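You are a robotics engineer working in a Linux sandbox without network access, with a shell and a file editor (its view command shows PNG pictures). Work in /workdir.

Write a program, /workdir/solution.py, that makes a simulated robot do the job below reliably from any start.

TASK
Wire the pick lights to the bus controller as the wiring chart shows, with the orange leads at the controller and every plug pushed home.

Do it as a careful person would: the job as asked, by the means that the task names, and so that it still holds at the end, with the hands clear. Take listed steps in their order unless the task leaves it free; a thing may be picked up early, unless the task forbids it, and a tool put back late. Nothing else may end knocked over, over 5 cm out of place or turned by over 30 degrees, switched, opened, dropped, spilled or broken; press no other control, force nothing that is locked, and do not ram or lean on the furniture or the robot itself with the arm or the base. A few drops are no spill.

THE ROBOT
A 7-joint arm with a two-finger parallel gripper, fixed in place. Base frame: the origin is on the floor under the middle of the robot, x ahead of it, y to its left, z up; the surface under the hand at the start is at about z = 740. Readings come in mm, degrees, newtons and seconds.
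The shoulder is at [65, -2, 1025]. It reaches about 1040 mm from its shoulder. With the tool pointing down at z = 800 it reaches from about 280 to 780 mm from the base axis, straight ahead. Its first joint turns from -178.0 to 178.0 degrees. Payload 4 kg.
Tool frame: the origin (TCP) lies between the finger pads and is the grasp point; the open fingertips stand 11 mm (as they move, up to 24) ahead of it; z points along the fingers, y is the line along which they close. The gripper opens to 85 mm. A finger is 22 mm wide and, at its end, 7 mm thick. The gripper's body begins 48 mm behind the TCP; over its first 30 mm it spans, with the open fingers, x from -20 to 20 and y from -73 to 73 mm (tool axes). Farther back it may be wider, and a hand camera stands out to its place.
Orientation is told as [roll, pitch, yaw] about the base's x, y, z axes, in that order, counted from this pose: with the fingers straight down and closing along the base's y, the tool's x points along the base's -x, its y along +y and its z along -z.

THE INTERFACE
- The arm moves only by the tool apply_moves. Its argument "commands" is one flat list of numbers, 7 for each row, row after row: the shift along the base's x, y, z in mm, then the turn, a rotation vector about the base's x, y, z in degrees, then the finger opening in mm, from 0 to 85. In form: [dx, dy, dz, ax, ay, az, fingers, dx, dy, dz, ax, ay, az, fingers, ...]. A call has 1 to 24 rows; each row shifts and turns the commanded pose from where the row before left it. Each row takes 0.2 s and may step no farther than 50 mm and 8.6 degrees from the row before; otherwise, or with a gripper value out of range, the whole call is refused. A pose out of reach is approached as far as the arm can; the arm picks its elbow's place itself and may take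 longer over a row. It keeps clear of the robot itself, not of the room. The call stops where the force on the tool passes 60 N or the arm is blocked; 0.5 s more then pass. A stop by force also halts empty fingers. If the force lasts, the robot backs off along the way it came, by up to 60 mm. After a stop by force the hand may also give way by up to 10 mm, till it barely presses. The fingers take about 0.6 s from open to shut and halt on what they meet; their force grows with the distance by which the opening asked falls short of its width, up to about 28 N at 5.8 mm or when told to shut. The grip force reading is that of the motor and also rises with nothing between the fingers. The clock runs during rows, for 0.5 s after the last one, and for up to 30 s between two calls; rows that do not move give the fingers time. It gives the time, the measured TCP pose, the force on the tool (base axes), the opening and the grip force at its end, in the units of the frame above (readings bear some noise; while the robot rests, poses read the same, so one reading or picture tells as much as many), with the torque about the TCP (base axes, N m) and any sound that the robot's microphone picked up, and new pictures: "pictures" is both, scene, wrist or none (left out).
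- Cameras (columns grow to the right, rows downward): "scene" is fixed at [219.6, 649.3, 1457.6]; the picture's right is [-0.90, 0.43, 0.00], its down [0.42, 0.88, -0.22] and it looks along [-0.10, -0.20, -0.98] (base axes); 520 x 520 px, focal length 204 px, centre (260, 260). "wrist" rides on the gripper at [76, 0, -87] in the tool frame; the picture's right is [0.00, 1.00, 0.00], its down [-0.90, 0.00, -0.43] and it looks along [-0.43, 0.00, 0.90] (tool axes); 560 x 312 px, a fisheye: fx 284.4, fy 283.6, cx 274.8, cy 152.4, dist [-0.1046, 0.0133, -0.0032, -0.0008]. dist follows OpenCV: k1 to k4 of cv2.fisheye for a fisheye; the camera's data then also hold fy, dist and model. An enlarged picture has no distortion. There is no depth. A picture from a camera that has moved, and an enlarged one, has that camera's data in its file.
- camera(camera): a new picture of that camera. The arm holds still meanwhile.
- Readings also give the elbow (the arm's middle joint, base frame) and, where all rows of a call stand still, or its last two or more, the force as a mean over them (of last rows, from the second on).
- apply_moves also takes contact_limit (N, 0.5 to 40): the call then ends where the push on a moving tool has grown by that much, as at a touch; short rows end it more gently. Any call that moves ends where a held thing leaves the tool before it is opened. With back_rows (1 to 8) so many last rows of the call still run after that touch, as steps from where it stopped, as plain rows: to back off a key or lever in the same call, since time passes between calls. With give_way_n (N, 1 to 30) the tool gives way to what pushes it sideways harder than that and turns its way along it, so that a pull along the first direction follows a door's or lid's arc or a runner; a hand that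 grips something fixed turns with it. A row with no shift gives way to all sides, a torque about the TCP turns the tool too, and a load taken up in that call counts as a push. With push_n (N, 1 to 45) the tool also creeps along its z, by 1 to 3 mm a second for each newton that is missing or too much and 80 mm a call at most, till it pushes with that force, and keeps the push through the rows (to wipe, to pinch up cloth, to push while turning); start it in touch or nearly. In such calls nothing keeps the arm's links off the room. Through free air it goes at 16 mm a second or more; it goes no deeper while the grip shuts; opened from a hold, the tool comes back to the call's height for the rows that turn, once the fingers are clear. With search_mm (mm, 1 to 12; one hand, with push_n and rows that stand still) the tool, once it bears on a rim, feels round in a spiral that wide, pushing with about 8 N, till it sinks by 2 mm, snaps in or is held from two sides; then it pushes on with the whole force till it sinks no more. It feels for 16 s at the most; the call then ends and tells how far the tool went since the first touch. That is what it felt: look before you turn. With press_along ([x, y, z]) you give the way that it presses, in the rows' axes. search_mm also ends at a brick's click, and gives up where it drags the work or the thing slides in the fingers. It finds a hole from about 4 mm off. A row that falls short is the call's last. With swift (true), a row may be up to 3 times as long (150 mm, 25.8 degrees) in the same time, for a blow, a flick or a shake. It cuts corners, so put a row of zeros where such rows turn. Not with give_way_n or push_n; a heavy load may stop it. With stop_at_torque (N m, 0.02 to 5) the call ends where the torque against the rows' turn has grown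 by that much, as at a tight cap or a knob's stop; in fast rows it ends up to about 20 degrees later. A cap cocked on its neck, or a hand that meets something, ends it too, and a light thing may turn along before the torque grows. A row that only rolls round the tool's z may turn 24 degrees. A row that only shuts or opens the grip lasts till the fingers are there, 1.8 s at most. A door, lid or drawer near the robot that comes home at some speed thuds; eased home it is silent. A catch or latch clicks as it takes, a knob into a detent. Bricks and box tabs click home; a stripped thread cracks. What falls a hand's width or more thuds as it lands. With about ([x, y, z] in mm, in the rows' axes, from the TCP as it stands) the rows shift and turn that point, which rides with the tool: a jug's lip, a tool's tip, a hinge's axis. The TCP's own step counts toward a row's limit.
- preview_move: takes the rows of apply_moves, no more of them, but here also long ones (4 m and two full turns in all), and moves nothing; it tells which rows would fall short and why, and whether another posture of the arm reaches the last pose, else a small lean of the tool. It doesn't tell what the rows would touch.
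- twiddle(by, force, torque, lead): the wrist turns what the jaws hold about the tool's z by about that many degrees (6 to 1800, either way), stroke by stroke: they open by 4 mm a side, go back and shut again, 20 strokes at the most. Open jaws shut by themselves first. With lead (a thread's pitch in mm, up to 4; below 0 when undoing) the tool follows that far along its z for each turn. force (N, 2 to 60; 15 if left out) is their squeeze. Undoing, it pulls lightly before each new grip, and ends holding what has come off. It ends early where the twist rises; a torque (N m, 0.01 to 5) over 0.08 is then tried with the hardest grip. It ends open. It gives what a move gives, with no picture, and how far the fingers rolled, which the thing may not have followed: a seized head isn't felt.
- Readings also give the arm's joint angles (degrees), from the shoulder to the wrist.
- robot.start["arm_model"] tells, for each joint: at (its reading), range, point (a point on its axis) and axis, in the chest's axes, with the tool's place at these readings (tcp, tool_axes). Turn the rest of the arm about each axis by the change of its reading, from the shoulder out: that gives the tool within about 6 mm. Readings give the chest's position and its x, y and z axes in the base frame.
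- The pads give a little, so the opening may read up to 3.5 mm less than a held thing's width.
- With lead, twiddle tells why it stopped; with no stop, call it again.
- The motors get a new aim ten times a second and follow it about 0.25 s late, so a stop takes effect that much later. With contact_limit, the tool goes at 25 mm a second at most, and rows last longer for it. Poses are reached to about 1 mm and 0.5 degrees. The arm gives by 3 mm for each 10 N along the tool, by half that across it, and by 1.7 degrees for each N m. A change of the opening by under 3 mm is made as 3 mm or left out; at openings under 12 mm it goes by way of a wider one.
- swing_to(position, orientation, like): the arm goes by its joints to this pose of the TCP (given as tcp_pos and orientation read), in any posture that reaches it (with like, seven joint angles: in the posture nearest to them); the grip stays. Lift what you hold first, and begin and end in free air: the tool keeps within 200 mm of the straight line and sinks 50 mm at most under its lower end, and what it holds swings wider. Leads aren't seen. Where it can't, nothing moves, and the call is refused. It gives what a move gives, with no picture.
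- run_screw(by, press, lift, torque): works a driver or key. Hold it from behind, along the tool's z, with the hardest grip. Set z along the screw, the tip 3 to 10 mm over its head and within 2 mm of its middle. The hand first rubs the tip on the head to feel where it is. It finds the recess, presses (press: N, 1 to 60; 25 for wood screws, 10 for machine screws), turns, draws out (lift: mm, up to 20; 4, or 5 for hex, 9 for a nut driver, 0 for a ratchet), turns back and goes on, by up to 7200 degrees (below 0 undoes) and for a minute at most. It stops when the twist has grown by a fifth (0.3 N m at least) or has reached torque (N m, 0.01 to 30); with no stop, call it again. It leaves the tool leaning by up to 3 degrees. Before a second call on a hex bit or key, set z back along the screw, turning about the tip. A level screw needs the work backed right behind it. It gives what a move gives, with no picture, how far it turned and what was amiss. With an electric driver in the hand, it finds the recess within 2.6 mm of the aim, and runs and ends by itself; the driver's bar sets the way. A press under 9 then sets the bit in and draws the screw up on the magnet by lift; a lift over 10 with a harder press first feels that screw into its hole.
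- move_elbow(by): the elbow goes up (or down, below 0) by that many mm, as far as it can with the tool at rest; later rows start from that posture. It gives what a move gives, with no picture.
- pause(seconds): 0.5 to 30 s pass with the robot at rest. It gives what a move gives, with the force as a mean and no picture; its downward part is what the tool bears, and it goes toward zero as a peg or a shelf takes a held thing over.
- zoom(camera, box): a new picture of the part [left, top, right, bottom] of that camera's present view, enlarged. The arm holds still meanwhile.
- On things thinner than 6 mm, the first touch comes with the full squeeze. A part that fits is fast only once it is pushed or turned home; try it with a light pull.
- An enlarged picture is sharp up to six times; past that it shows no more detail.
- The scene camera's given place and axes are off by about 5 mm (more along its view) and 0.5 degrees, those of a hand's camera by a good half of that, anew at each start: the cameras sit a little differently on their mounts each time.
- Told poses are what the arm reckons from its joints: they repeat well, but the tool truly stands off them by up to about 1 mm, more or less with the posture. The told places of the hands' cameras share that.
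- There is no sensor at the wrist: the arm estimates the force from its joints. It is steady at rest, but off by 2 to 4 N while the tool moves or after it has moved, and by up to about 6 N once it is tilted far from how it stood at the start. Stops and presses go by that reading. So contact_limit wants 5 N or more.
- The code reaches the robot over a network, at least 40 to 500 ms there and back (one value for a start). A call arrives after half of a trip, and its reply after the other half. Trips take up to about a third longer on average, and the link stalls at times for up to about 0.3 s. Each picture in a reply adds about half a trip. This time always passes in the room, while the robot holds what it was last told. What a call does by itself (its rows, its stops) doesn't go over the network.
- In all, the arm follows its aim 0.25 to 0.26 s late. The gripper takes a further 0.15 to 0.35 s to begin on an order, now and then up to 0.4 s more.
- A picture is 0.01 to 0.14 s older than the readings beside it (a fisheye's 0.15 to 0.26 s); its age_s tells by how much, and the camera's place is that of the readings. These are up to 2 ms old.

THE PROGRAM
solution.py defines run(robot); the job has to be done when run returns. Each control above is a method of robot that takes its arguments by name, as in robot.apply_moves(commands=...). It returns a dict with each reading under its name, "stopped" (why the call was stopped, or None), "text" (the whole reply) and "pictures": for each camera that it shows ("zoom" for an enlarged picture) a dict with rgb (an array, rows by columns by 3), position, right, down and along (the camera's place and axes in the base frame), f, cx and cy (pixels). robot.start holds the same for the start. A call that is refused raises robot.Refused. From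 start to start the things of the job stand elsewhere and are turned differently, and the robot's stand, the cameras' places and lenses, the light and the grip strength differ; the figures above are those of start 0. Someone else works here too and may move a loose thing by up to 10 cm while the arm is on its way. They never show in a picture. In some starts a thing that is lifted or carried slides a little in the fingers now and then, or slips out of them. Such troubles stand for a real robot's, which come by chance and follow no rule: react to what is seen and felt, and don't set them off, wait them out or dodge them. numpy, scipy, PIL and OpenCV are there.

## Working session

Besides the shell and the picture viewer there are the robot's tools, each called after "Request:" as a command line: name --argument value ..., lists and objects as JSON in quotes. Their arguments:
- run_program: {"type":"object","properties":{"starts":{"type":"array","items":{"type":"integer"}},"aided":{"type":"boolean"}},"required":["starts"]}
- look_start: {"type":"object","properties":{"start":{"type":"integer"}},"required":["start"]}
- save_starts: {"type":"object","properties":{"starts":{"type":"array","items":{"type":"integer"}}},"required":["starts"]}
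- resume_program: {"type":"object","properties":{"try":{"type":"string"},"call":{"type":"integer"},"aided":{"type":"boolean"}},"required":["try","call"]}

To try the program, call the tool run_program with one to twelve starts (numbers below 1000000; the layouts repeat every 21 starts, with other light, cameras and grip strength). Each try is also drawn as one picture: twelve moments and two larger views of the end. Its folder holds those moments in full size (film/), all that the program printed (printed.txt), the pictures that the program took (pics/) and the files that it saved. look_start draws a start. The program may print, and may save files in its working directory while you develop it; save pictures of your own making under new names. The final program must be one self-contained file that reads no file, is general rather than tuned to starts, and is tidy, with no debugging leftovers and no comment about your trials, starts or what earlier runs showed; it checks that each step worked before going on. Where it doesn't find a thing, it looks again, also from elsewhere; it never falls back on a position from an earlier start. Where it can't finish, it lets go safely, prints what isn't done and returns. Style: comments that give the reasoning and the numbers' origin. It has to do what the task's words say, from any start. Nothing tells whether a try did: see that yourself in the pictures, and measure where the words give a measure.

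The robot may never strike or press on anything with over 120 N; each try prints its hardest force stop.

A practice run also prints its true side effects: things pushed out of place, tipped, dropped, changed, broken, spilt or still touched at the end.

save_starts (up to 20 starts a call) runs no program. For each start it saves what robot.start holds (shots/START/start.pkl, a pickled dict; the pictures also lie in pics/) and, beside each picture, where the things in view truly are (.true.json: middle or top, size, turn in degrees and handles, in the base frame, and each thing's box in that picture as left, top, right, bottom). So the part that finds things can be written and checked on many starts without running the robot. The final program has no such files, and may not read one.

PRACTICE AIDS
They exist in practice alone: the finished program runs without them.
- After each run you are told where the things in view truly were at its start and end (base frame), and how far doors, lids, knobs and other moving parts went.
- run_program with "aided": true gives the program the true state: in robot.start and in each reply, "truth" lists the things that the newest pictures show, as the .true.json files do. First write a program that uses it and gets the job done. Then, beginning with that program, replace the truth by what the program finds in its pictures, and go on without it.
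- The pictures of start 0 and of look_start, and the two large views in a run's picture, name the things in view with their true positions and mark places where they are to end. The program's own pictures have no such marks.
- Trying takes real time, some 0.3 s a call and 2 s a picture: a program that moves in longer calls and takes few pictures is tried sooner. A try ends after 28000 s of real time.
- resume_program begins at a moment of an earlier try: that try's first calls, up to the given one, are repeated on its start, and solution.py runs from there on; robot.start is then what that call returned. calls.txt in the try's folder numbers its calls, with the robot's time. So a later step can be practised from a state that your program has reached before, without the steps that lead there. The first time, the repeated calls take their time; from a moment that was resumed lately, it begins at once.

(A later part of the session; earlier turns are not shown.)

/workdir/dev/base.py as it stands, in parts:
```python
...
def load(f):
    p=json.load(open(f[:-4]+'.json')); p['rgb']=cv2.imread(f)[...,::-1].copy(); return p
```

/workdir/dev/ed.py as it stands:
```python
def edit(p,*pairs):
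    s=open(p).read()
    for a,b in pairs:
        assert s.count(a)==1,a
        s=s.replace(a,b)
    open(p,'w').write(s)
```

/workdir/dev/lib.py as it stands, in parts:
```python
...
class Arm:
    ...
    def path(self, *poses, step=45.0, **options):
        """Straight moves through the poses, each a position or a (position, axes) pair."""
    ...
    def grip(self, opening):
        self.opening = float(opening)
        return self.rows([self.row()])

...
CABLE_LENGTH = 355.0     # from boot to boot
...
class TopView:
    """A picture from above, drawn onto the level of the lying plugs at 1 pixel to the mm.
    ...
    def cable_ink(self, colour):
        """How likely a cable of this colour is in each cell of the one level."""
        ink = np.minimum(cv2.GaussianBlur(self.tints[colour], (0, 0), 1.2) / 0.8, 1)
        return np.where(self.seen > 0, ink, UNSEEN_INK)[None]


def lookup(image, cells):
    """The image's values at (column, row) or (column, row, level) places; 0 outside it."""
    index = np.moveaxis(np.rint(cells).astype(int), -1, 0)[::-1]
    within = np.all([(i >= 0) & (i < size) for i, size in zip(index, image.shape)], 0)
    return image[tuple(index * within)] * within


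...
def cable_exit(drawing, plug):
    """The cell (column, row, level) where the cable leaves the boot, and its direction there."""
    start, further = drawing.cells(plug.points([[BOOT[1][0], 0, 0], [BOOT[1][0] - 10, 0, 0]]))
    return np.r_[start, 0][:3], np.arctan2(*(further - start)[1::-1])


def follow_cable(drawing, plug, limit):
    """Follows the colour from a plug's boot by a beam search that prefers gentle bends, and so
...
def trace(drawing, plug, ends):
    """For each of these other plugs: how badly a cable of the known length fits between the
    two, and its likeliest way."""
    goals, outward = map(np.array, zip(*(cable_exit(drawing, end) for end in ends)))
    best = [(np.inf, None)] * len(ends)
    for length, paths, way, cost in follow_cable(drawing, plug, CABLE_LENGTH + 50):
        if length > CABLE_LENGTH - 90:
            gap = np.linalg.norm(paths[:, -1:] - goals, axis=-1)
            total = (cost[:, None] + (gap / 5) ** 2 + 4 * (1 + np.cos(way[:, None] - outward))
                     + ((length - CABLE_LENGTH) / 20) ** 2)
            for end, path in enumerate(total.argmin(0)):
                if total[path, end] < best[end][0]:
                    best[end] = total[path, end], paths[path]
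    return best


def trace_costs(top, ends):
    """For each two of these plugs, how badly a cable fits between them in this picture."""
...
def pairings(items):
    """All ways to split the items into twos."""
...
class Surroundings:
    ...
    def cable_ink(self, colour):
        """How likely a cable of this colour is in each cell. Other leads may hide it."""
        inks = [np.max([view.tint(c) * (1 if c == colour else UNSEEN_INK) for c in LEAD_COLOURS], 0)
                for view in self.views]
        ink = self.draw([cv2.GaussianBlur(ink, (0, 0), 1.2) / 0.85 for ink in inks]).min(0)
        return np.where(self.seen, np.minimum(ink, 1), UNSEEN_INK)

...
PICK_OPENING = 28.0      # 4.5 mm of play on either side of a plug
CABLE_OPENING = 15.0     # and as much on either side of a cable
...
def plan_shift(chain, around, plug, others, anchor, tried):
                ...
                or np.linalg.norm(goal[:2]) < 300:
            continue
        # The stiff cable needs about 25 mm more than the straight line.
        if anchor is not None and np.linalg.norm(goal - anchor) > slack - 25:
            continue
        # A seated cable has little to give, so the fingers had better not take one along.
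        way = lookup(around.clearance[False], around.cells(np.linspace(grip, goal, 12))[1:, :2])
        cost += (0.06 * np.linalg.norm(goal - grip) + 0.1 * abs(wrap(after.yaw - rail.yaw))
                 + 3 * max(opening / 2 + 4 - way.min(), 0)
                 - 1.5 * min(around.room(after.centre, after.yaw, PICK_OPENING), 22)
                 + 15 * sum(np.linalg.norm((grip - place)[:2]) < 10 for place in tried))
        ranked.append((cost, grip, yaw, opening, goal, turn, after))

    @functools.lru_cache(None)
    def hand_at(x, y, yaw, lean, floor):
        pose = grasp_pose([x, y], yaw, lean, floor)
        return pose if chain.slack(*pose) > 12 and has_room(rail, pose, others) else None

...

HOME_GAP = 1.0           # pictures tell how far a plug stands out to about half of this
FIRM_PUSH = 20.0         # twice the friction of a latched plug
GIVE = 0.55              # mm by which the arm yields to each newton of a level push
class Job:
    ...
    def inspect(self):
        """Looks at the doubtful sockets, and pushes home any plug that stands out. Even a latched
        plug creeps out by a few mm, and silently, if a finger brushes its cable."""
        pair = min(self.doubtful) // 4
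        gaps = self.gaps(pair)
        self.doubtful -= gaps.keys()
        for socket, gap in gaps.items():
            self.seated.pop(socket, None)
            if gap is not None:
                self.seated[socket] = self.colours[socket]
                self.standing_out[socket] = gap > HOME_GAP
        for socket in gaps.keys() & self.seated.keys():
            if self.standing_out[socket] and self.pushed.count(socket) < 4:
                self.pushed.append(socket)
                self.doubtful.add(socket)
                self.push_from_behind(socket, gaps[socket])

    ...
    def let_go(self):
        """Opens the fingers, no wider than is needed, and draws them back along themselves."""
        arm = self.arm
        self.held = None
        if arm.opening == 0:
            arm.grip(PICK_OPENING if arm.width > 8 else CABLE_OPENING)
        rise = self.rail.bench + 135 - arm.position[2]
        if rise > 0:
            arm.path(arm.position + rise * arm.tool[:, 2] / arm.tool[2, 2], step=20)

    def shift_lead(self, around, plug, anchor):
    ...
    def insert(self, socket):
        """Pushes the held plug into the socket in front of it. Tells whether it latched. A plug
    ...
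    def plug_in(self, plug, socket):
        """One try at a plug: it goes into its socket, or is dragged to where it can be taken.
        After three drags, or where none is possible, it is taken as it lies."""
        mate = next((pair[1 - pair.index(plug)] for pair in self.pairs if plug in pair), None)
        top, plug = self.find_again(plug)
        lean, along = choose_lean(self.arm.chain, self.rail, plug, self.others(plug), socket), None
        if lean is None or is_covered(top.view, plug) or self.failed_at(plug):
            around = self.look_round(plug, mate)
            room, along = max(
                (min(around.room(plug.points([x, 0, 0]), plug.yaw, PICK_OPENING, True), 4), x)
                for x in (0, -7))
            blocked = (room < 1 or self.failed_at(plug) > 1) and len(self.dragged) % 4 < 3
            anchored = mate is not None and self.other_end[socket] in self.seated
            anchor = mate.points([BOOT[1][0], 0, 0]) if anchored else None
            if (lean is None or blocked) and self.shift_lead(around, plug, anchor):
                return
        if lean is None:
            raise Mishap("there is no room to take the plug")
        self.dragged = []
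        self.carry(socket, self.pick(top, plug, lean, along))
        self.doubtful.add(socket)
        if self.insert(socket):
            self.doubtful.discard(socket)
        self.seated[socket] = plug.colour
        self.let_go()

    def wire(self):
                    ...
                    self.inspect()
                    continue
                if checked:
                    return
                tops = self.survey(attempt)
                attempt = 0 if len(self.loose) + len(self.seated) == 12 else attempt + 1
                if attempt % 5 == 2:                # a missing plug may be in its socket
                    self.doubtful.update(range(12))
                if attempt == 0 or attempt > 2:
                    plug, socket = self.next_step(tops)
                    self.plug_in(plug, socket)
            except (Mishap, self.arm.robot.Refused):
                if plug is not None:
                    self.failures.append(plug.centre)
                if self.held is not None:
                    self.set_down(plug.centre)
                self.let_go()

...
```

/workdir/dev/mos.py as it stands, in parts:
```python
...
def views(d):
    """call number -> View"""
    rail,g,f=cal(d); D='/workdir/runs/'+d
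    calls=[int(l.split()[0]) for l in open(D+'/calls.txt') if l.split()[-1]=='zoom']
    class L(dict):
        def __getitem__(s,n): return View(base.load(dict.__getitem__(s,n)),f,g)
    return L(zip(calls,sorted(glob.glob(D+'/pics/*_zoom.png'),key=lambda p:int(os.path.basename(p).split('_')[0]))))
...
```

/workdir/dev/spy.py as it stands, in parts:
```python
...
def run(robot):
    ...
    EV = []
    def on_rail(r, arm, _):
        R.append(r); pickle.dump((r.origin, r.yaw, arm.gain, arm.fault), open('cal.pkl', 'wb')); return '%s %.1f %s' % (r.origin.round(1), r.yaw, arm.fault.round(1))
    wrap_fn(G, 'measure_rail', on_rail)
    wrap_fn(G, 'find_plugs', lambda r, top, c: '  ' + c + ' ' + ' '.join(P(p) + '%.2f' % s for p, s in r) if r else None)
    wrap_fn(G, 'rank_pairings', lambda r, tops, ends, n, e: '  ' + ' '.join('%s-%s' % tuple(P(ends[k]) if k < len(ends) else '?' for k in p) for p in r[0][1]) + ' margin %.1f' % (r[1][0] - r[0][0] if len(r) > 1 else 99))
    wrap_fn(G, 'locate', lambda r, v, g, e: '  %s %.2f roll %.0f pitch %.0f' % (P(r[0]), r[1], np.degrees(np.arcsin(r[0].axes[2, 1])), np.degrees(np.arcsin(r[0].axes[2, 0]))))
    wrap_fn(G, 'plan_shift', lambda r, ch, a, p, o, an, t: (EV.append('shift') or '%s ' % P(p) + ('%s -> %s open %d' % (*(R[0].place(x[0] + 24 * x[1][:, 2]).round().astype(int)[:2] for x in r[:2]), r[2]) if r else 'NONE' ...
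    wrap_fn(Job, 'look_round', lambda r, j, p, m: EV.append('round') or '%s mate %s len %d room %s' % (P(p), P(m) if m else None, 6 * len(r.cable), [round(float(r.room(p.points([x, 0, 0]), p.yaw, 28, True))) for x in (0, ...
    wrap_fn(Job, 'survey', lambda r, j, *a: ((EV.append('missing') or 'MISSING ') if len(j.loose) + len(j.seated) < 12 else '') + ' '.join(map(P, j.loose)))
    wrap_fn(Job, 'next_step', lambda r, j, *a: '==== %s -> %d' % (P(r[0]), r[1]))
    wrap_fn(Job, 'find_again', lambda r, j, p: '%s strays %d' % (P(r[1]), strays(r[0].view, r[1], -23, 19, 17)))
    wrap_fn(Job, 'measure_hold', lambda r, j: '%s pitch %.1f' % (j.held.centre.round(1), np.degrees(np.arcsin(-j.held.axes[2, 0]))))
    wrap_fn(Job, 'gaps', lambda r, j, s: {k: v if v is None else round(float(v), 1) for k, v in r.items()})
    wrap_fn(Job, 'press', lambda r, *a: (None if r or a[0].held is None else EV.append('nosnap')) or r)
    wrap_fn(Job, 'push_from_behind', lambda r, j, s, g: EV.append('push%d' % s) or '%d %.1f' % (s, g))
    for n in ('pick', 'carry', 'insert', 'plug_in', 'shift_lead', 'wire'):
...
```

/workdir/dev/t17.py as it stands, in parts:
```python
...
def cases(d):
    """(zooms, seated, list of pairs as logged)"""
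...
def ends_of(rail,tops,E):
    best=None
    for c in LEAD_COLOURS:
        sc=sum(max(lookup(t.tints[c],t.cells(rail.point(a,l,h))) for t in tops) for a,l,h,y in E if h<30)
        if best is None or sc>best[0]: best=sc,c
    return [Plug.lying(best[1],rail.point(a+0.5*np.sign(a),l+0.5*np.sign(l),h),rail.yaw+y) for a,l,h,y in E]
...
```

```bash
cd /workdir && cat > dev/t18.py <<'E'
import sys; sys.path.insert(0,'/workdir/dev')
from t17 import *
import lib
def table(top,plug,ends):
    """per end: array over lengths of (length, best cost without length term)"""
    goals,outward=map(np.array,zip(*(cable_exit(top,e) for e in ends))); T=[]
    for length,paths,way,cost in follow_cable(top,plug,CABLE_LENGTH+50):
        if length>CABLE_LENGTH-90:
            gap=np.linalg.norm(paths[:,-1:]-goals,axis=-1)
            T.append((length,(cost[:,None]+(gap/5)**2+4*(1+np.cos(way[:,None]-outward))).min(0)))
    return np.array([t[0] for t in T]),np.array([t[1] for t in T])
def one(d):
    rail,g,f=cal(d); V=views(d); out=[]
    for z,seated,E,m in cases(d):
        if len(E)<4: continue
        tops=[TopView(V[n],rail,seated) for n in z]; ends=ends_of(rail,tops,E)
        C=np.full((len(E),len(E),23),np.inf)
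        for top in tops:
            shown=np.array([lookup(top.seen,cable_exit(top,e)[0][:2])>0 for e in ends])
            for i in np.flatnonzero(shown):
                L,T=table(top,ends[i],ends); T[:,~shown]=np.inf
                C[i]=np.minimum(C[i],T.T)
        out.append((d,z,E,m,ends[0].colour,L,np.minimum(C,C.transpose(1,0,2))))
    return out
if __name__=='__main__':
    ds=[os.path.basename(p) for r in ('031','026','021') for p in sorted(glob.glob('/workdir/runs/%s_*'%r))]
    import pickle; pickle.dump(sum(Pool(2).map(one,ds,1),[]),open('/workdir/dev/t18.pkl','wb'))
E
time timeout 570 python3 dev/t18.py
```

```text
real	3m46.:00s
user	7m12.439s
sys	0m2.836s
```

```bash
cd /workdir && cat > dev/t19.py <<'E'
import sys; sys.path.insert(0,'/workdir/dev')
import pickle, numpy as np
from lib import pairings
D=pickle.load(open('/workdir/dev/t18.pkl','rb')); print(len(D))
def margins(sig,mid,extra):
    out=[]
    for d,z,E,m,col,L,C in D:
        n=len(E); seat=np.array([e[2]>30 for e in E]); c=np.zeros((n,n))
        for i in range(n):
            for j in range(n):
                c[i,j]=min(30,(C[i,j]+((L-mid-extra*(seat[i] or seat[j]))/sig)**2).min())
        R=[(sum(c[p] for p in w),w) for w in pairings(list(range(n))) if not any(seat[i] and seat[j] for i,j in w)]
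        out.append((min(r[0] for r in R[1:])-R[0][0],max(c[p] for p in R[0][1])))
    return np.array(out)
np.set_printoptions(precision=1,suppress=True,linewidth=200)
base=margins(20,355,0); o=np.argsort(base[:,0])[:14]
for k in o: print(D[k][0],D[k][1],D[k][4],D[k][3],base[k],D[k][2] if base[k,0]<6 else '')
for p in ((20,355,0),(12,355,0),(8,355,0),(12,350,12),(8,350,12),(6,350,12)):
    M=margins(*p); print(p,M[o,0],np.percentile(M[:,0],[0,1,5,25,50]),np.percentile(M[:,1],[50,90,99]))
E
python3 dev/t19.py
```

```text
524
031_start60 [50, 52, 54] teal 14.3 [-0.3  2.9] [(-15.0, -226.0, 36.0, 0.0), (-28.0, -158.0, 8.0, -13.0), (-118.0, 37.0, 8.0, 11.0), (-132.0, 102.0, 8.0, 11.0), (-73.0, -18.0, 8.0, 31.0), (-47.0, -81.0, 8.0, 31.0), (-94.0, -331.0, 8.0, -16.0), (-75.0, -267.0, 8.0, -16.0)]
026_start49 [51, 53, 55] teal 39.5 [-0. 30.] [(-15.0, -27.0, 36.0, 0.0), (-88.0, -104.0, 8.0, -17.0), (-183.0, -342.0, 8.0, 18.0), (-204.0, -279.0, 8.0, 18.0), (-109.0, 14.0, 8.0, 0.0), (-108.0, 81.0, 8.0, -1.0), (-188.0, -123.0, 8.0, -3.0), (-184.0, -58.0, 8.0, -3.0)]
031_start54 [51, 53, 55] teal 39.4 [ 0. 30.] [(-218.0, -74.0, 8.0, -8.0), (-228.0, -139.0, 8.0, -7.0), (-129.0, 11.0, 8.0, -7.0), (-120.0, 77.0, 8.0, -7.0), (-228.0, -298.0, 8.0, 23.0), (-202.0, -358.0, 8.0, 24.0), (-112.0, -69.0, 8.0, 20.0), (-89.0, -131.0, 8.0, 21.0)]
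031_start54 [75, 77, 79] teal 39.5 [ 0. 30.] [(-228.0, -298.0, 8.0, 23.0), (-201.0, -358.0, 8.0, 24.0), (-218.0, -74.0, 8.0, -8.0), (-228.0, -139.0, 8.0, -6.0), (-112.0, -69.0, 8.0, 21.0), (-89.0, -131.0, 8.0, 22.0), (-129.0, 11.0, 8.0, -7.0), (-121.0, 76.0, 8.0, -7.0)]
031_start55 [77, 79, 81] teal 38.7 [ 0. 30.] [(-183.0, -193.0, 8.0, 8.0), (-191.0, -130.0, 8.0, 8.0), (-183.0, 72.0, 8.0, -3.0), (-188.0, 5.0, 8.0, -4.0), (-104.0, -303.0, 8.0, -11.0), (-117.0, -369.0, 8.0, -11.0)]
021_start34 [57, 59, 62] teal 39.1 [ 0. 30.] [(-16.0, 172.0, 36.0, 0.0), (-61.0, 51.0, 8.0, -27.0), (-184.0, 6.0, 8.0, -4.0), (-179.0, 72.0, 8.0, -4.0), (-180.0, -194.0, 8.0, 7.0), (-188.0, -128.0, 8.0, 8.0), (-102.0, -303.0, 8.0, -11.0), (-115.0, -368.0, 8.0, -11.0)]
031_start55 [24, 26, 28, 31] teal 19.2 [ 0. 30.] [(-187.0, 5.0, 8.0, -4.0), (-183.0, 71.0, 8.0, -4.0), (-183.0, -194.0, 8.0, 8.0), (-191.0, -130.0, 8.0, 8.0), (-104.0, -303.0, 8.0, -11.0), (-117.0, -369.0, 8.0, -11.0), (-62.0, 48.0, 8.0, -30.0), (-28.0, 105.0, 8.0, -30.0)]
031_start54 [100, 102, 104] teal 9.3 [ 0. 30.] [(-16.0, -27.0, 36.0, 0.0), (-50.0, -140.0, 8.0, -17.0), (-228.0, -298.0, 8.0, 23.0), (-202.0, -358.0, 8.0, 24.0), (-129.0, 10.0, 8.0, -7.0), (-120.0, 76.0, 8.0, -7.0), (-180.0, -69.0, 8.0, 12.0), (-186.0, -47.0, 8.0, -3.0)]
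021_start32 [24, 26, 28, 30] teal 19.9 [ 0. 30.] [(-192.0, -261.0, 8.0, -3.0), (-196.0, -327.0, 8.0, -3.0), (-216.0, -193.0, 8.0, -28.0), (-185.0, -134.0, 8.0, -29.0), (-85.0, -124.0, 8.0, -25.0), (-55.0, -65.0, 8.0, -26.0), (-42.0, 48.0, 8.0, -4.0), (-37.0, 114.0, 8.0, -4.0)]
021_start32 [194, 196] teal 19.4 [ 0. 30.] [(-16.0, 27.0, 36.0, 0.0), (-199.0, -179.0, 8.0, -87.0), (-191.0, -261.0, 8.0, -3.0), (-196.0, -327.0, 8.0, -3.0)]
021_start32 [170, 172, 174] teal 38.3 [ 0. 30.] [(-192.0, -261.0, 8.0, -3.0), (-196.0, -327.0, 8.0, -3.0), (-216.0, -192.0, 8.0, -28.0), (-184.0, -135.0, 8.0, -27.0)]
021_start32 [148, 150] teal 38.4 [ 0. 30.] [(-192.0, -261.0, 8.0, -3.0), (-196.0, -327.0, 8.0, -3.0), (-216.0, -193.0, 8.0, -28.0), (-185.0, -134.0, 8.0, -29.0)]
021_start32 [124, 126, 128] teal 38.2 [ 0. 30.] [(-192.0, -261.0, 8.0, -3.0), (-196.0, -327.0, 8.0, -3.0), (-216.0, -193.0, 8.0, -28.0), (-184.0, -135.0, 8.0, -27.0)]
021_start32 [99, 101, 103] teal 38.3 [ 0. 30.] [(-16.0, 173.0, 36.0, 0.0), (-41.0, 50.0, 8.0, -16.0), (-191.0, -261.0, 8.0, -3.0), (-196.0, -327.0, 8.0, -3.0), (-215.0, -193.0, 8.0, -28.0), (-184.0, -134.0, 8.0, -29.0)]
(20, 355, 0) [-0.3 -0.   0.   0.   0.   0.   0.   0.   0.   0.   0.   0.   0.   0. ] [-0.3  0.   0.  20.6 41.1] [ 3.4 30.  30. ]
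(12, 355, 0) [-0.4  0.   0.   0.   0.   0.   0.   0.   0.   0.   0.   0.   0.   0. ] [-0.4  0.   0.  21.8 44.6] [ 3.8 30.  30. ]
(8, 355, 0) [-0.4  0.   0.   0.   0.   0.   0.   0.   0.   0.   0.   0.   0.   0. ] [-0.4  0.   0.  24.8 44.5] [ 4.1 30.  30. ]
(12, 350, 12) [ 0.1  0.   0.   0.   0.   0.   0.  -0.   0.   0.   0.   0.   0.   0. ] [-0.   0.   0.  22.2 44.4] [ 3.4 30.  30. ]
(8, 350, 12) [0.1 0.  0.  0.  0.  0.  0.  0.  0.  0.  0.  0.  0.  0. ] [ 0.   0.   0.  25.9 45.4] [ 3.5 30.  30. ]
(6, 350, 12) [ 0.1 -0.   0.   0.   0.   0.   0.   0.   0.   0.   0.   0.   0.   0. ] [-0.   0.   0.  25.9 46.2] [ 3.6 30.  30. ]
```

```bash
cd /workdir && cat > dev/t20.py <<'E'
import sys; sys.path.insert(0,'/workdir/dev')
from t17 import *
import pickle
D=pickle.load(open('/workdir/dev/t18.pkl','rb'))
ims=[]
for d,z in (('021_start32',[148,150]),('031_start54',[100,102,104]),('031_start60',[50,52,54])):
    rail,g,f=cal(d); V=views(d)
    for zz,seated,E,m in cases(d):
        if zz==z and len(E)>=4:
            tops=[TopView(V[n],rail,seated) for n in z]; ends=ends_of(rail,tops,E)
            if ends[0].colour!='teal': continue
            print(d,E)
            for t in tops:
                print(np.round([trace_costs(t,ends)[i,i+1] for i in range(0,len(E),2)],1))
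            t=tops[-1] if d!='021_start32' else tops[0]
            im=cv2.cvtColor(np.uint8(255*t.cable_ink('teal')[0]),cv2.COLOR_GRAY2BGR)
            for i in range(0,len(E),2):
                c,p=trace(t,ends[i],[ends[i+1]])[0]
                if p is not None: cv2.polylines(im,[np.int32(p[:,:2])],False,(0,0,255),1)
            ims.append(cv2.resize(im,(520,520)))
cv2.imwrite('/workdir/v/a.png',np.hstack(ims))
E
python3 dev/t20.py
```

```text
021_start32 [(-192.0, -261.0, 8.0, -3.0), (-196.0, -327.0, 8.0, -3.0), (-216.0, -193.0, 8.0, -28.0), (-185.0, -134.0, 8.0, -29.0)]
[inf inf]
[2299.1 1268. ]
031_start54 [(-16.0, -27.0, 36.0, 0.0), (-50.0, -140.0, 8.0, -17.0), (-228.0, -298.0, 8.0, 23.0), (-202.0, -358.0, 8.0, 24.0), (-129.0, 10.0, 8.0, -7.0), (-120.0, 76.0, 8.0, -7.0), (-180.0, -69.0, 8.0, 12.0), (-186.0, -47.0, 8.0, -3.0)]
[   2.9 2267.5    inf 2501.6]
[   2.1    inf    2.6 2070.2]
[ inf  inf 11.2  inf]
031_start60 [(-15.0, -226.0, 36.0, 0.0), (-28.0, -158.0, 8.0, -13.0), (-118.0, 37.0, 8.0, 11.0), (-132.0, 102.0, 8.0, 11.0), (-73.0, -18.0, 8.0, 31.0), (-47.0, -81.0, 8.0, 31.0), (-94.0, -331.0, 8.0, -16.0), (-75.0, -267.0, 8.0, -16.0)]
[2.4 inf 2.5 2.9]
[2.3 2.4 2.6 inf]
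[   inf 1205.9    inf    inf]
```

View /workdir/v/a.png

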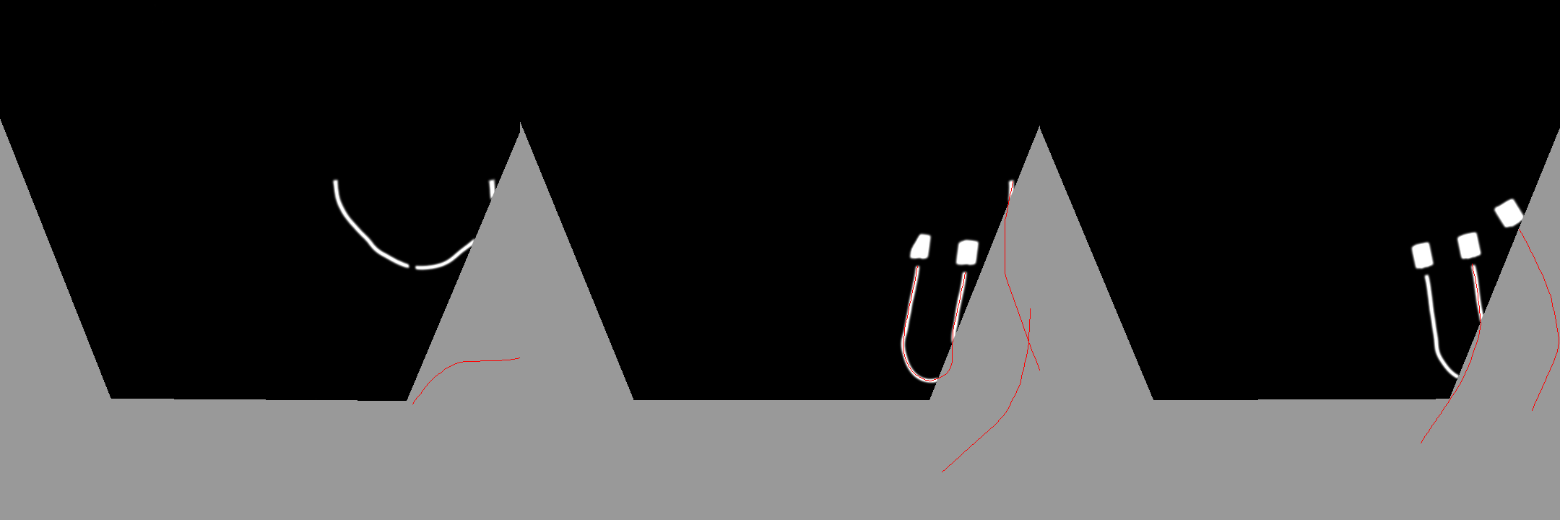

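```bash
cd /workdir && cat > dev/t19.py <<'E'
import sys; sys.path.insert(0,'/workdir/dev')
import pickle, numpy as np
from lib import pairings
D=[x for x in pickle.load(open('/workdir/dev/t18.pkl','rb')) if x[2][0][2]>30]; print(len(D))
def margins(sig,mid,extra):
    out=[]
    for d,z,E,m,col,L,C in D:
        n=len(E); seat=np.array([e[2]>30 for e in E]); c=np.zeros((n,n))
        for i in range(n):
            for j in range(n):
                c[i,j]=min(30,(C[i,j]+((L-mid-extra*(seat[i] or seat[j]))/sig)**2).min())
        R=[(sum(c[p] for p in w),w) for w in pairings(list(range(n))) if not any(seat[i] and seat[j] for i,j in w)]
        out.append((min(r[0] for r in R if r[1][0]!=(0,1))-min(r[0] for r in R if r[1][0]==(0,1)),c[0,1],L[C[0,1].argmin()]))
    return np.array(out)
np.set_printoptions(precision=1,suppress=True,linewidth=200)
base=margins(20,355,0); o=np.argsort(base[:,0])[:12]
for k in o: print(D[k][0],D[k][1],D[k][4],D[k][3],base[k])
for p in ((20,355,0),(12,355,0),(8,355,0),(12,350,12),(8,350,12),(6,350,12)):
    M=margins(*p); print(p,M[o,0],np.percentile(M[:,0],[0,1,5,25,50]),np.percentile(M[:,1],[50,90,99]))
for k in o[:5]:
    d,z,E,m,col,L,C=D[k]; print(d,z,E)
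    for i in range(len(E)):
        for j in range(i+1,len(E)):
            if C[i,j].min()<20: print('  ',i,j,'%.1f'%C[i,j].min(),L[C[i,j].argmin()])
E
python3 dev/t19.py
```

```text
173
031_start60 [50, 52, 54] teal 14.3 [ -0.3   2.3 366. ]
031_start53 [148, 150] teal 19.8 [  0.  30. 270.]
021_start32 [194, 196] teal 19.4 [  0.  30. 348.]
026_start39 [50, 52, 54] teal 13.9 [  0.2   2.5 366. ]
031_start60 [394, 396, 398, 408, 410] teal 19.8 [  0.6  30.  396. ]
031_start60 [98, 100, 102] teal 19.4 [  1.    2.2 366. ]
026_start39 [100, 102, 104] teal 19.8 [  1.6   2.4 366. ]
026_start48 [276, 278, 280, 290, 292] teal 30.4 [  1.6   2.5 360. ]
031_start60 [456, 458, 461, 471, 473] teal 9.1 [  1.7   1.7 354. ]
026_start48 [236, 238, 240, 250, 252] teal 32.4 [  2.9   2.4 360. ]
026_start48 [311, 313] teal 28.7 [  3.   3. 354.]
026_start48 [256, 258, 260, 270, 272] teal 24.3 [  3.1   2.5 360. ]
(20, 355, 0) [-0.3  0.   0.   0.2  0.6  1.   1.6  1.6  1.7  2.9  3.   3.1] [-0.3  0.   2.4 27.4 39.1] [ 2.4  3.2 30. ]
(12, 355, 0) [-0.4  0.   0.   0.2  0.5  2.3  3.5  1.7  1.9  2.8  3.4  3.1] [-0.4  0.   3.  27.3 44.4] [ 2.5  3.5 30. ]
(8, 355, 0) [-0.4  0.   0.   0.2  0.3  4.4  6.   1.9  2.7  2.5  3.2  2.9] [-0.4  0.   2.9 27.  45.3] [ 2.8  4.1 30. ]
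(12, 350, 12) [0.1 0.  0.  0.3 1.4 1.3 1.8 2.3 2.5 3.3 4.6 3.2] [ 0.   0.   2.9 27.6 44.2] [ 2.3  3.2 30. ]
(8, 350, 12) [0.1 0.  0.  0.2 2.2 2.  3.  3.2 3.  3.8 5.9 3.3] [ 0.   0.   3.2 27.5 46.4] [ 2.4  3.3 30. ]
(6, 350, 12) [0.1 0.  0.  0.2 3.  2.8 4.  4.1 3.4 4.1 7.5 3.5] [ 0.   0.   3.8 27.4 46.2] [ 2.5  3.4 30. ]
031_start60 [50, 52, 54] [(-15.0, -226.0, 36.0, 0.0), (-28.0, -158.0, 8.0, -13.0), (-118.0, 37.0, 8.0, 11.0), (-132.0, 102.0, 8.0, 11.0), (-73.0, -18.0, 8.0, 31.0), (-47.0, -81.0, 8.0, 31.0), (-94.0, -331.0, 8.0, -16.0), (-75.0, -267.0, 8.0, -16.0)]
   0 1 2.0 366.0
   0 4 9.5 402.0
   0 5 2.1 360.0
   1 4 2.3 354.0
   1 7 6.0 306.0
   2 3 2.3 348.0
   4 5 2.4 348.0
   4 7 7.5 360.0
   5 7 6.2 300.0
   6 7 2.8 348.0
031_start53 [148, 150] [(-16.0, 27.0, 36.0, 0.0), (-200.0, -180.0, 8.0, -87.0), (-193.0, -261.0, 8.0, -3.0), (-197.0, -327.0, 8.0, -3.0)]
021_start32 [194, 196] [(-16.0, 27.0, 36.0, 0.0), (-199.0, -179.0, 8.0, -87.0), (-191.0, -261.0, 8.0, -3.0), (-196.0, -327.0, 8.0, -3.0)]
026_start39 [50, 52, 54] [(-16.0, -226.0, 36.0, 0.0), (-30.0, -157.0, 8.0, -12.0), (-119.0, 37.0, 8.0, 11.0), (-133.0, 102.0, 8.0, 11.0), (-74.0, -18.0, 8.0, 31.0), (-48.0, -82.0, 8.0, 31.0), (-77.0, -268.0, 8.0, -16.0), (-95.0, -331.0, 8.0, -16.0)]
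   0 1 2.3 366.0
   0 4 10.1 402.0
   0 5 2.6 360.0
   1 4 2.5 354.0
   1 6 6.0 306.0
   2 3 3.1 348.0
   4 5 2.4 354.0
   4 6 8.4 354.0
   5 6 6.4 300.0
   6 7 2.6 348.0
031_start60 [394, 396, 398, 408, 410] [(-16.0, 173.0, 36.0, 0.0), (-70.0, -195.0, 8.0, 37.0), (-75.0, -267.0, 8.0, -16.0), (-94.0, -330.0, 8.0, -16.0)]
   1 2 5.2 348.0
   1 3 2.9 360.0
   2 3 2.2 348.0
```

```bash
cd /workdir && grep -n -B22 -A12 'pop' runs/031_start60/dev.txt | cut -c1-170 | head -60; dev/ev 031_start60 '^(plan_shift|next_step|MISHAP|look_round)' 70
```

```text
567-rank_pairings   (-16,173,36|0)-(-140,-95,8|-91) (-94,-331,8|-16)-(-75,-267,8|-16) margin 77.6 
568-next_step ==== (-140,-95,8|-91) -> 7 
569-   #391 t682 apply -86.3 -97.3 177.7 F -1 2 2 w 14.4 0.1 J 11 55 -66 73 -128 -76 -30 
570-   #392 zoom
571-find_plugs   teal (-139,-92,8|-90)0.77 (-76,-266,8|-22)0.47 
572-find_again (-139,-92,8|-90) strays 54 
573-   #393 t684 apply -82.2 85.9 269.9 F -0 -0 0 w 14.4 0.1 J 36 50 -64 57 -132 -89 -40 
574-   #394 zoom
575-   #395 t687 apply -196.5 -41.2 303.7 F 1 -0 2 w 14.4 0.0 J -12 26 -85 105 -134 -54 -43 
576-   #396 zoom
577-   #397 t690 apply -196.4 209.6 303.5 F -1 -1 1 w 14.4 0.1 J 44 31 -64 88 -126 -69 -73 
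578-   #398 zoom
579-look_round (-139,-92,8|-90) mate (-16,173,36|0) len 354 room [0, 0] [1.0s]
580-plan_shift (-139,-92,8|-90) [-140  -81] -> [-101  -42] open 28 
581-   #399 t694 apply -140.1 -81.3 150.3 F -1 -1 -0 w 27.6 0.1 J 18 44 -43 82 -148 -65 -113 
582-   #400 t696 apply -139.6 -79.6 104.2 F 1 0 0 w 27.6 0.1 J 20 47 -41 85 -145 -59 -115 
583-   #401 t698 apply -139.2 -81.2 53.6 F 1 -0 -0 w 27.6 0.1 J 21 51 -38 88 -142 -53 -117 
584-   #402 t700 apply -140.0 -80.4 29.8 F 1 1 -1 w 27.6 0.2 J 22 53 -36 89 -141 -50 -119 
585-   #403 t701 apply -139.9 -80.4 30.2 F 1 1 -1 w 19.2 24.7 J 22 53 -36 89 -141 -50 -119 
586-   #404 t706 apply -101.2 -42.1 31.4 F 0 2 -1 w 19.2 24.8 J 20 64 -55 79 -124 -64 -39 
587-   #405 t707 apply -101.2 -42.1 32.3 F 1 2 -2 w 28.1 0.2 J 20 64 -55 79 -124 -64 -39 
588-   #406 t709 apply -101.9 -42.1 134.6 F 0 -1 -1 w 28.1 0.0 J 19 56 -60 75 -131 -74 -34 
589:   #407 t712 apply -113.8 -271.0 299.8 F -0 1 -1 w 28.1 0.1 J -1 49 -67 55 -134 -92 -4  heard: pop, thud
590-   #408 zoom
591-find_plugs   teal (-75,-267,8|-16)0.93 (-94,-330,8|-16)0.92 (-70,-195,8|37)0.87 (-153,-106,8|16)0.69 
592-   #409 t716 apply -113.5 0.6 299.4 F 1 -0 1 w 28.1 0.0 J 23 44 -66 65 -137 -88 -34 
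593-   #410 zoom
594-find_plugs   teal (-72,-198,8|44)0.94 (-77,-267,8|-15)0.84 (-155,-112,8|12)0.82 
595-survey (-75,-267,8|-16) (-94,-330,8|-16) (-70,-195,8|37) 
596-rank_pairings   (-16,173,36|0)-(-70,-195,8|37) (-75,-267,8|-16)-(-94,-330,8|-16) margin 19.8 
597-next_step ==== (-70,-195,8|37) -> 7 
598-   #411 t720 apply -17.7 -194.7 178.1 F 0 -0 0 w 28.1 0.0 J 13 61 -60 50 -129 -83 -10 
599-   #412 zoom
600-find_plugs   teal (-76,-267,8|-16)0.99 (-71,-195,8|37)0.94 (-94,-330,8|-15)0.91 (-157,-107,8|-163)0.41 
601-find_again (-71,-195,8|37) strays 0 
#29 next_step ==== (-100,-210,8|-31) -> 10 [1.6s]
#54 next_step ==== (-28,-158,8|-13) -> 9 [1.7s]
#78 next_step ==== (-118,37,8|11) -> 8 [1.2s]
#102 next_step ==== (-126,81,8|63) -> 5 [1.1s]
#126 next_step ==== (-43,211,8|-5) -> 1 [0.9s]
#150 next_step ==== (-51,145,8|-6) -> 4 [0.9s]
#174 next_step ==== (-34,313,8|-10) -> 3 [0.6s]
#198 next_step ==== (-74,306,8|42) -> 0 [0.7s]
#222 next_step ==== (-40,-78,8|39) -> 7 [0.5s]
#230 look_round (-39,-78,8|39) mate (-77,-21,8|36) len 354 room [13, 9] [1.0s]
#230 plan_shift (-39,-78,8|39) [-117 -141] -> [-144 -119] open 15 
#242 next_step ==== (-51,-79,8|31) -> 7 [0.5s]
#250 look_round (-51,-79,8|31) mate (-87,-30,8|31) len 360 room [17, 16] [0.9s]
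#250 plan_shift (-51,-79,8|31) [-52 -79] -> [-23 -71] open 28 
#262 next_step ==== (-33,-72,8|32) -> 7 [0.5s]
#270 look_round (-33,-71,8|32) mate (-87,-29,8|32) len 354 room [19, 15] [0.9s]
#270 plan_shift (-33,-71,8|32) [-67 -93] -> [-102  -88] open 15 
#283 next_step ==== (-95,-34,8|36) -> 2 
#292 look_round (-95,-34,8|36) mate (-76,-54,8|48) len 360 room [0, 0] [1.1s]
#292 plan_shift (-95,-34,8|36) [-196 -107] -> [-251 -103] open 15 
#304 next_step ==== (-162,-46,8|43) -> 2 [0.5s]
#313 look_round (-161,-46,8|43) mate (-83,-61,8|42) len 360 room [0, 0] [0.9s]
#313 plan_shift (-161,-46,8|43) [-208  -90] -> [-288  -95] open 15 
#326 next_step ==== (-276,-44,8|75) -> 2 [0.6s]
#350 next_step ==== (-152,-141,8|-86) -> 7 
#359 look_round (-152,-143,8|-86) mate (-16,173,36|0) len 360 room [0, 0] [1.0s]
#359 plan_shift (-152,-143,8|-86) [-154  -56] -> [-143  -22] open 15 
#369 next_step ==== (-144,-129,8|-90) -> 7 
#377 look_round (-145,-131,8|-90) mate (-16,173,36|0) len 354 room [0, 0] [1.0s]
#377 plan_shift (-145,-131,8|-90) [-145  -68] -> [-126  -16] open 15 
#390 next_step ==== (-140,-95,8|-91) -> 7 
#398 look_round (-139,-92,8|-90) mate (-16,173,36|0) len 354 room [0, 0] [1.0s]
#398 plan_shift (-139,-92,8|-90) [-140  -81] -> [-101  -42] open 28 
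#410 next_step ==== (-70,-195,8|37) -> 7 
#415 MISHAP in pick a cable lies over the plug
#430 next_step ==== (-94,-330,8|-16) -> 7 
#452 next_step ==== (-65,-226,8|-4) -> 2 [0.5s]
#461 look_round (-66,-226,8|-5) mate (-16,-72,36|0) len 84 room [0, 0] [1.2s]
#461 plan_shift (-66,-226,8|-5) [ -78 -225] -> [ -93 -278] open 28 
#473 next_step ==== (-117,-301,8|-58) -> 2 [0.6s]
#497 next_step ==== (-155,-103,8|-27) -> 6 
#507 look_round (-155,-102,8|-27) mate (-62,-177,8|13) len 360 room [0, 0] [0.8s]
#507 plan_shift (-155,-102,8|-27) [-215  -83] -> [-289 -113] open 15 
#520 next_step ==== (-227,-91,8|15) -> 6 
#542 next_step ==== (-61,-184,8|-1) -> 11 
#550 look_round (-62,-184,8|0) mate (-15,-26,36|0) len 354 room [0, 0] [1.0s]
#550 plan_shift (-62,-184,8|0) [-192 -125] -> [-224 -111] open 15 
#560 next_step ==== (-183,-219,8|-65) -> 11 
#569 look_round (-182,-220,8|-64) mate (-15,-26,36|0) len 354 room [10, 5] [1.0s]
```

```bash
cd /workdir && grep -h '^gaps' runs/031_*/dev.txt runs/026_*/dev.txt | grep -o ': -\?[0-9.]*' | sed 's/: //' | sort -g | uniq -c | awk '{printf "%s:%s ", $2,$1}'; echo; grep -h -A3 '^push_from' runs/031_*/dev.txt runs/026_*/dev.txt | grep -v '^   #' | cut -c1-100
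```

```text
:9 -1.8:1 -1.4:1 -0.5:2 -0.3:10 -0.2:19 -0.1:24 -0.0:26 0.0:106 0.1:48 0.2:31 0.3:21 0.4:9 0.5:5 0.6:4 0.8:2 0.9:2 1.1:1 1.3:1 1.4:1 1.6:1 2.4:1 2.5:1 3.1:1 3.9:1 
push_from_behind 6 2.4 
gaps {4: -0.3, 5: 0.0, 6: 0.2, 7: 0.3} 
--
push_from_behind 4 3.9 
--
push_from_behind 4 3.1 
--
push_from_behind 4 2.5 
--
push_from_behind 4 1.3 
--
push_from_behind 2 1.1 
gaps {0: -0.2, 1: 0.0, 2: 0.9, 3: 0.1} 
```

```bash
cd /workdir && grep -H -e '^gaps' -e '^push_from' runs/031_*/dev.txt runs/026_*/dev.txt | grep -e ': -1\.' -e ': 0\.[6-9]' -e ': [1-9]\.' -e push_from -e None| cut -c6-120
```

```text
031_start51/dev.txt:gaps {8: 0.2, 9: 0.0, 10: -0.0, 11: 0.9} 
031_start55/dev.txt:gaps {4: 0.8, 5: 0.3, 6: 0.0, 7: -0.2} 
031_start55/dev.txt:gaps {8: 0.6, 9: 0.3, 10: 0.0, 11: -0.2} 
031_start56/dev.txt:gaps {0: 0.8, 1: 0.0, 2: 0.2, 3: -0.0} 
031_start60/dev.txt:gaps {0: -0.2, 1: 0.0, 2: None, 3: 0.2} 
031_start60/dev.txt:gaps {4: -1.8, 5: -1.4, 6: None, 7: None} 
031_start60/dev.txt:gaps {8: -0.2, 9: 0.0, 10: 0.5, 11: None} 
031_start60/dev.txt:gaps {4: -0.3, 5: 0.0, 6: 2.4, 7: 0.3} 
031_start60/dev.txt:push_from_behind 6 2.4 
031_start60/dev.txt:gaps {8: -0.2, 9: 0.0, 10: 0.6, 11: 0.3} 
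026_start40/dev.txt:gaps {4: 3.9, 5: 0.0, 6: -0.1, 7: None} 
026_start40/dev.txt:push_from_behind 4 3.9 
026_start40/dev.txt:gaps {4: 3.1, 5: 0.0, 6: -0.2, 7: None} 
026_start40/dev.txt:push_from_behind 4 3.1 
026_start40/dev.txt:gaps {4: 2.5, 5: 0.0, 6: -0.2, 7: None} 
026_start40/dev.txt:push_from_behind 4 2.5 
026_start40/dev.txt:gaps {4: 1.3, 5: 0.0, 6: -0.3, 7: None} 
026_start40/dev.txt:push_from_behind 4 1.3 
026_start40/dev.txt:gaps {4: 1.6, 5: 0.0, 6: -0.3, 7: None} 
026_start40/dev.txt:gaps {4: 1.4, 5: 0.3, 6: 0.0, 7: -0.3} 
026_start42/dev.txt:gaps {8: 0.6, 9: 0.3, 10: 0.0, 11: -0.1} 
026_start48/dev.txt:gaps {8: 0.6, 9: 0.2, 10: 0.0, 11: -0.1} 
026_start50/dev.txt:gaps {0: -0.3, 1: 0.0, 2: 1.1, 3: 0.1} 
026_start50/dev.txt:push_from_behind 2 1.1 
026_start50/dev.txt:gaps {0: -0.2, 1: 0.0, 2: 0.9, 3: 0.1} 
```

```bash
cd /workdir && rm -rf src_031 && cp -r src src_031 && cat > /tmp/e40.py <<'E'
import sys; sys.path.insert(0,'/workdir/dev')
from ed import edit
edit('src/90_job.py',
('''HOME_GAP = 1.0           # pictures tell how far a plug stands out to about half of this
''','''HOME_GAP = 0.6           # pictures tell how far a plug stands out to about half of this
SLANT_GAP = 0.4          # so much more may stay after a firm push, if its cable pulls it aside
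'''),
('''                self.standing_out[socket] = gap > HOME_GAP
''','''                self.standing_out[socket] = gap > HOME_GAP + SLANT_GAP * (socket in self.pushed)
'''),
('''                self.doubtful.add(socket)
                self.push_from_behind''','''                self.doubtful.update(self.seated.keys() & {socket - 1, socket, socket + 1})
                self.push_from_behind'''),
('''        """Opens the fingers, no wider than is needed, and draws them back along themselves."""
        arm = self.arm
        self.held = None
        if arm.opening == 0:
            arm.grip(PICK_OPENING if arm.width > 8 else CABLE_OPENING)
        rise = self.rail.bench + 135 - arm.position[2]
        if rise > 0:
            arm.path(arm.position + rise * arm.tool[:, 2] / arm.tool[2, 2], step=20)
''','''        """Opens the fingers, no wider than is needed, and draws them back along themselves. Over
        the other leads they open wide, which frees a plug that a cable has wedged between them."""
        arm, back = self.arm, self.arm.tool[:, 2] / self.arm.tool[2, 2]
        self.held = None
        if arm.opening == 0:
            arm.grip(PICK_OPENING if arm.width > 8 else CABLE_OPENING)
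            arm.path(arm.position + 40 * back, step=20)
            arm.opening = 2 * PICK_OPENING
        arm.path(arm.position + max(self.rail.bench + 135 - arm.position[2], 0) * back, step=20)
'''),
('''                for x in (0, -7))''','''                for x in (0, -7, -12))'''),
('''                if attempt == 0 or attempt > 2:
''','''                if (attempt == 0 or attempt > 2) and "pop" not in self.arm.sounds:
'''))
edit('src/80_hand.py',
('''                 + 3 * max(opening / 2 + 4 - way.min(), 0)
''','''                 + 3 * max(opening / 2 + 4 - way.min(), 0) + 0.3 * max(ahead[2] + 60, 0)
'''))
edit('src/70_survey.py',('((length - CABLE_LENGTH) / 20) ** 2','((length - CABLE_LENGTH) / 12) ** 2'))
edit('dev/spy.py',('for x in (0, -7)]','for x in (0, -7, -12)]'))
E
python3 /tmp/e40.py && dev/build.sh dev/spy.py && awk 'length>100' dev/lib.py; cat src/75_order.py src/50_chart.py
```

```text
# ---------------------------------------------------------------- the order of work

@functools.lru_cache(None)
def seated_curve(first, second):
    """Where a lead will hang between two sockets, plugs included, as (ahead, left) points: a
    rod that turns through 180 degrees, with as much of that in its middle as gives the span."""
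    right, left = sorted((socket_left(first), socket_left(second)))
    u = (np.arange(60) + 0.5) / 60
    way = np.pi * u - np.arange(-0.6, 1.2, 0.02)[:, None] * np.sin(2 * np.pi * u)
    curves = np.cumsum(np.stack([-np.cos(way), np.sin(way)], -1), 1) * CABLE_LENGTH / 60
    curve = curves[np.abs(curves[:, -1, 1] - (left - right)).argmin()] + [-44, right]
    stub = np.c_[np.arange(0, -44, -6), np.zeros(8)]
    return np.r_[stub + [0, right], curve, stub[::-1] + [0, left]]


def cover_cost(link, places):
    """How much a seated lead will be in the way of plugs that still lie at these places."""
    curve = np.float32(seated_curve(*link))
    depths = np.array([cv2.pointPolygonTest(curve, (float(a), float(b)), True) for a, b in places])
    stubs = np.linalg.norm(curve[[3, -4], None] - places, axis=-1).min(0)
    under_cable, under_plug = np.exp(-(depths / 30) ** 4), np.exp(-(stubs / 50) ** 4)
    return np.sum(under_cable + 2 * under_plug + 0.15 * (depths > 0))


def plan_order(rail, leads, links, awkward, failures):
    """The plug and the socket to begin with. leads are pairs of loose plugs, links the open
    connections; awkward says whether a plug is hard to take just now, failures how often that
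    has gone wrong.

    A seated lead hangs over the bench, so the whole order is chosen such that few plugs are
    covered before their turn, and no lead is dragged far. The left plug goes to the left
    socket, which keeps the cable free of loops."""
    leads = [sorted(lead, key=lambda plug: -rail.place(plug.centre)[1]) for lead in leads]
    places = np.array([[rail.place(plug.centre)[:2] for plug in lead] for lead in leads])
    sockets = [tuple(sorted(link[:2])) for link in links]
    cover = [[cover_cost(pair, lead) for lead in places] for pair in sockets]

    def opening_move(i, k):
        """The cost of the better end to begin with, and that end. Its cable must not come to
        lie across the other plug."""
        costs = []
        for end, outward in ((0, 1), (1, -1)):
            ahead, left = places[i, 1 - end]
            aside = outward * (socket_left(sockets[k][end]) - left)
            drag = np.hypot(aside, ahead + 44)
            costs.append(np.clip((45 - aside) / 25, 0, 2) + (drag / 330) ** 4
                         + 0.1 * np.clip(1 + ahead / 120, 0, 1))
        return costs

    @functools.lru_cache(None)
    def rest(open_leads, open_links):
        return min((cost + min(ends) for cost, ends, _, _ in choices(open_leads, open_links)),
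                   default=0.0)

    def choices(open_leads, open_links):
        for i, k in itertools.product(open_leads, open_links):
            if leads[i][0].colour == links[k][2]:
                others = open_leads - {i}
                yield (sum(cover[k][j] for j in others) + rest(others, open_links - {k}),
                       opening_move(i, k), i, k)

    hardship = [sum(awkward(plug) / 2 + failures(plug) / 4 for plug in lead) for lead in leads]
    options = [(cost + hardship[i] + ends[end] + failures(leads[i][end]) / 2, i, k, end)
               for cost, ends, i, k in choices(frozenset(range(len(leads))),
                                               frozenset(range(len(links))))
               for end in (0, 1)]
    _, i, k, end = min(options)
    return leads[i][end], sockets[k][end]


# ---------------------------------------------------------------- the chart

def read_diagram(view, rail):
    """The chart's connections as (OUT socket, IN socket, colour), or None.

    The diagram shows the modules in a row, and each lead as a line that goes down from one
    socket, across, and up to the other. Its coloured headings give its place and scale;
    lengths below are in units of the headings' pitch."""
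    slope = 0.5 * rail.ahead + 0.866 * UP           # the board leans back by 30 degrees
    grid = plane_grid(rail.point(145, 0, 101), -rail.left, slope,
                      np.arange(-260, 260, 0.5), np.arange(330, -30, -0.5))
    flat = {c: view.sample(np.float32(view.tint(c) > 0.45), grid) for c in HUES}
    headings = []
    for colour in MODULES[1:5]:
        solid = cv2.morphologyEx((flat[colour] > 0.5).astype(np.uint8), cv2.MORPH_CLOSE,
                                 np.ones((9, 9), np.uint8))
        count, _, stats, _ = cv2.connectedComponentsWithStats(solid)
        if count < 2:
            return None
        x, y, w, h, _ = stats[1 + stats[1:, 4].argmax()]
        headings.append([x + (w - 1) / 2, y + (h - 1) / 2])
    across, origin = np.polyfit(range(1, 5), headings, 1)
    if np.abs(origin + np.outer(range(1, 5), across) - headings).max() > 0.08 * abs(across[0]):
        return None
    down = np.array([-across[1], across[0]])
    step, top = 0.01, 0.8                           # the lines leave the modules at 0.76
    xs, ys = np.arange(-0.5, 5.5, step), np.arange(top, 3.2, step)
    uv = (origin + xs[None, :, None] * across + ys[:, None, None] * down).astype(np.float32)
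    columns = [int(round((s // 2 + (0.226 if s % 2 else -0.226) + 0.5) / step)) for s in range(12)]
    scores = np.zeros((2, 6, 6))
    for k, colour in enumerate(LEAD_COLOURS):
        ink = cv2.remap(flat[colour], uv[..., 0], uv[..., 1], cv2.INTER_LINEAR)
        upright, level = cv2.dilate(ink, np.ones((1, 13))), cv2.dilate(ink, np.ones((5, 1)))
        for source, target in itertools.permutations(range(6), 2):
            a, b = sorted((columns[2 * source + 1], columns[2 * target]))
            for y in range(10, len(ys) - 30):
                drawn = min(upright[:y, a].mean(), upright[:y, b].mean(), level[y, a:b].mean())
                # a line that only passes this level goes on below it
                beyond = max(upright[y + 8:y + 22, c].mean() for c in (a, b))
                scores[k, source, target] = max(scores[k, source, target], drawn - beyond)
    sources, targets = linear_sum_assignment(-scores.max(0))
    if scores.max(0)[sources, targets].min() < 0.5:
        return None
    links = [(2 * int(s) + 1, 2 * int(t), LEAD_COLOURS[scores[:, s, t].argmax()])
             for s, t in zip(sources, targets)]
    at_controller = all((colour == "orange") == (min(a, b) < 2) for a, b, colour in links)
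    return links if at_controller else None


def read_chart(arm, rail):
    corners = np.r_[rail.box([145], [-215, 215], [100]), rail.box([285], [-215, 215], [345])]
    for back, left, height in ((200, 0, 365), (170, 40, 340), (240, -40, 380), (200, 0, 300)):
        arm.travel(*arm.camera_pose(rail.point(-back, left, height), facing(rail.yaw, 54)))
        links = read_diagram(arm.zoom(corners), rail)
        if links:
            return links
    raise Trouble("the chart could not be read")
```

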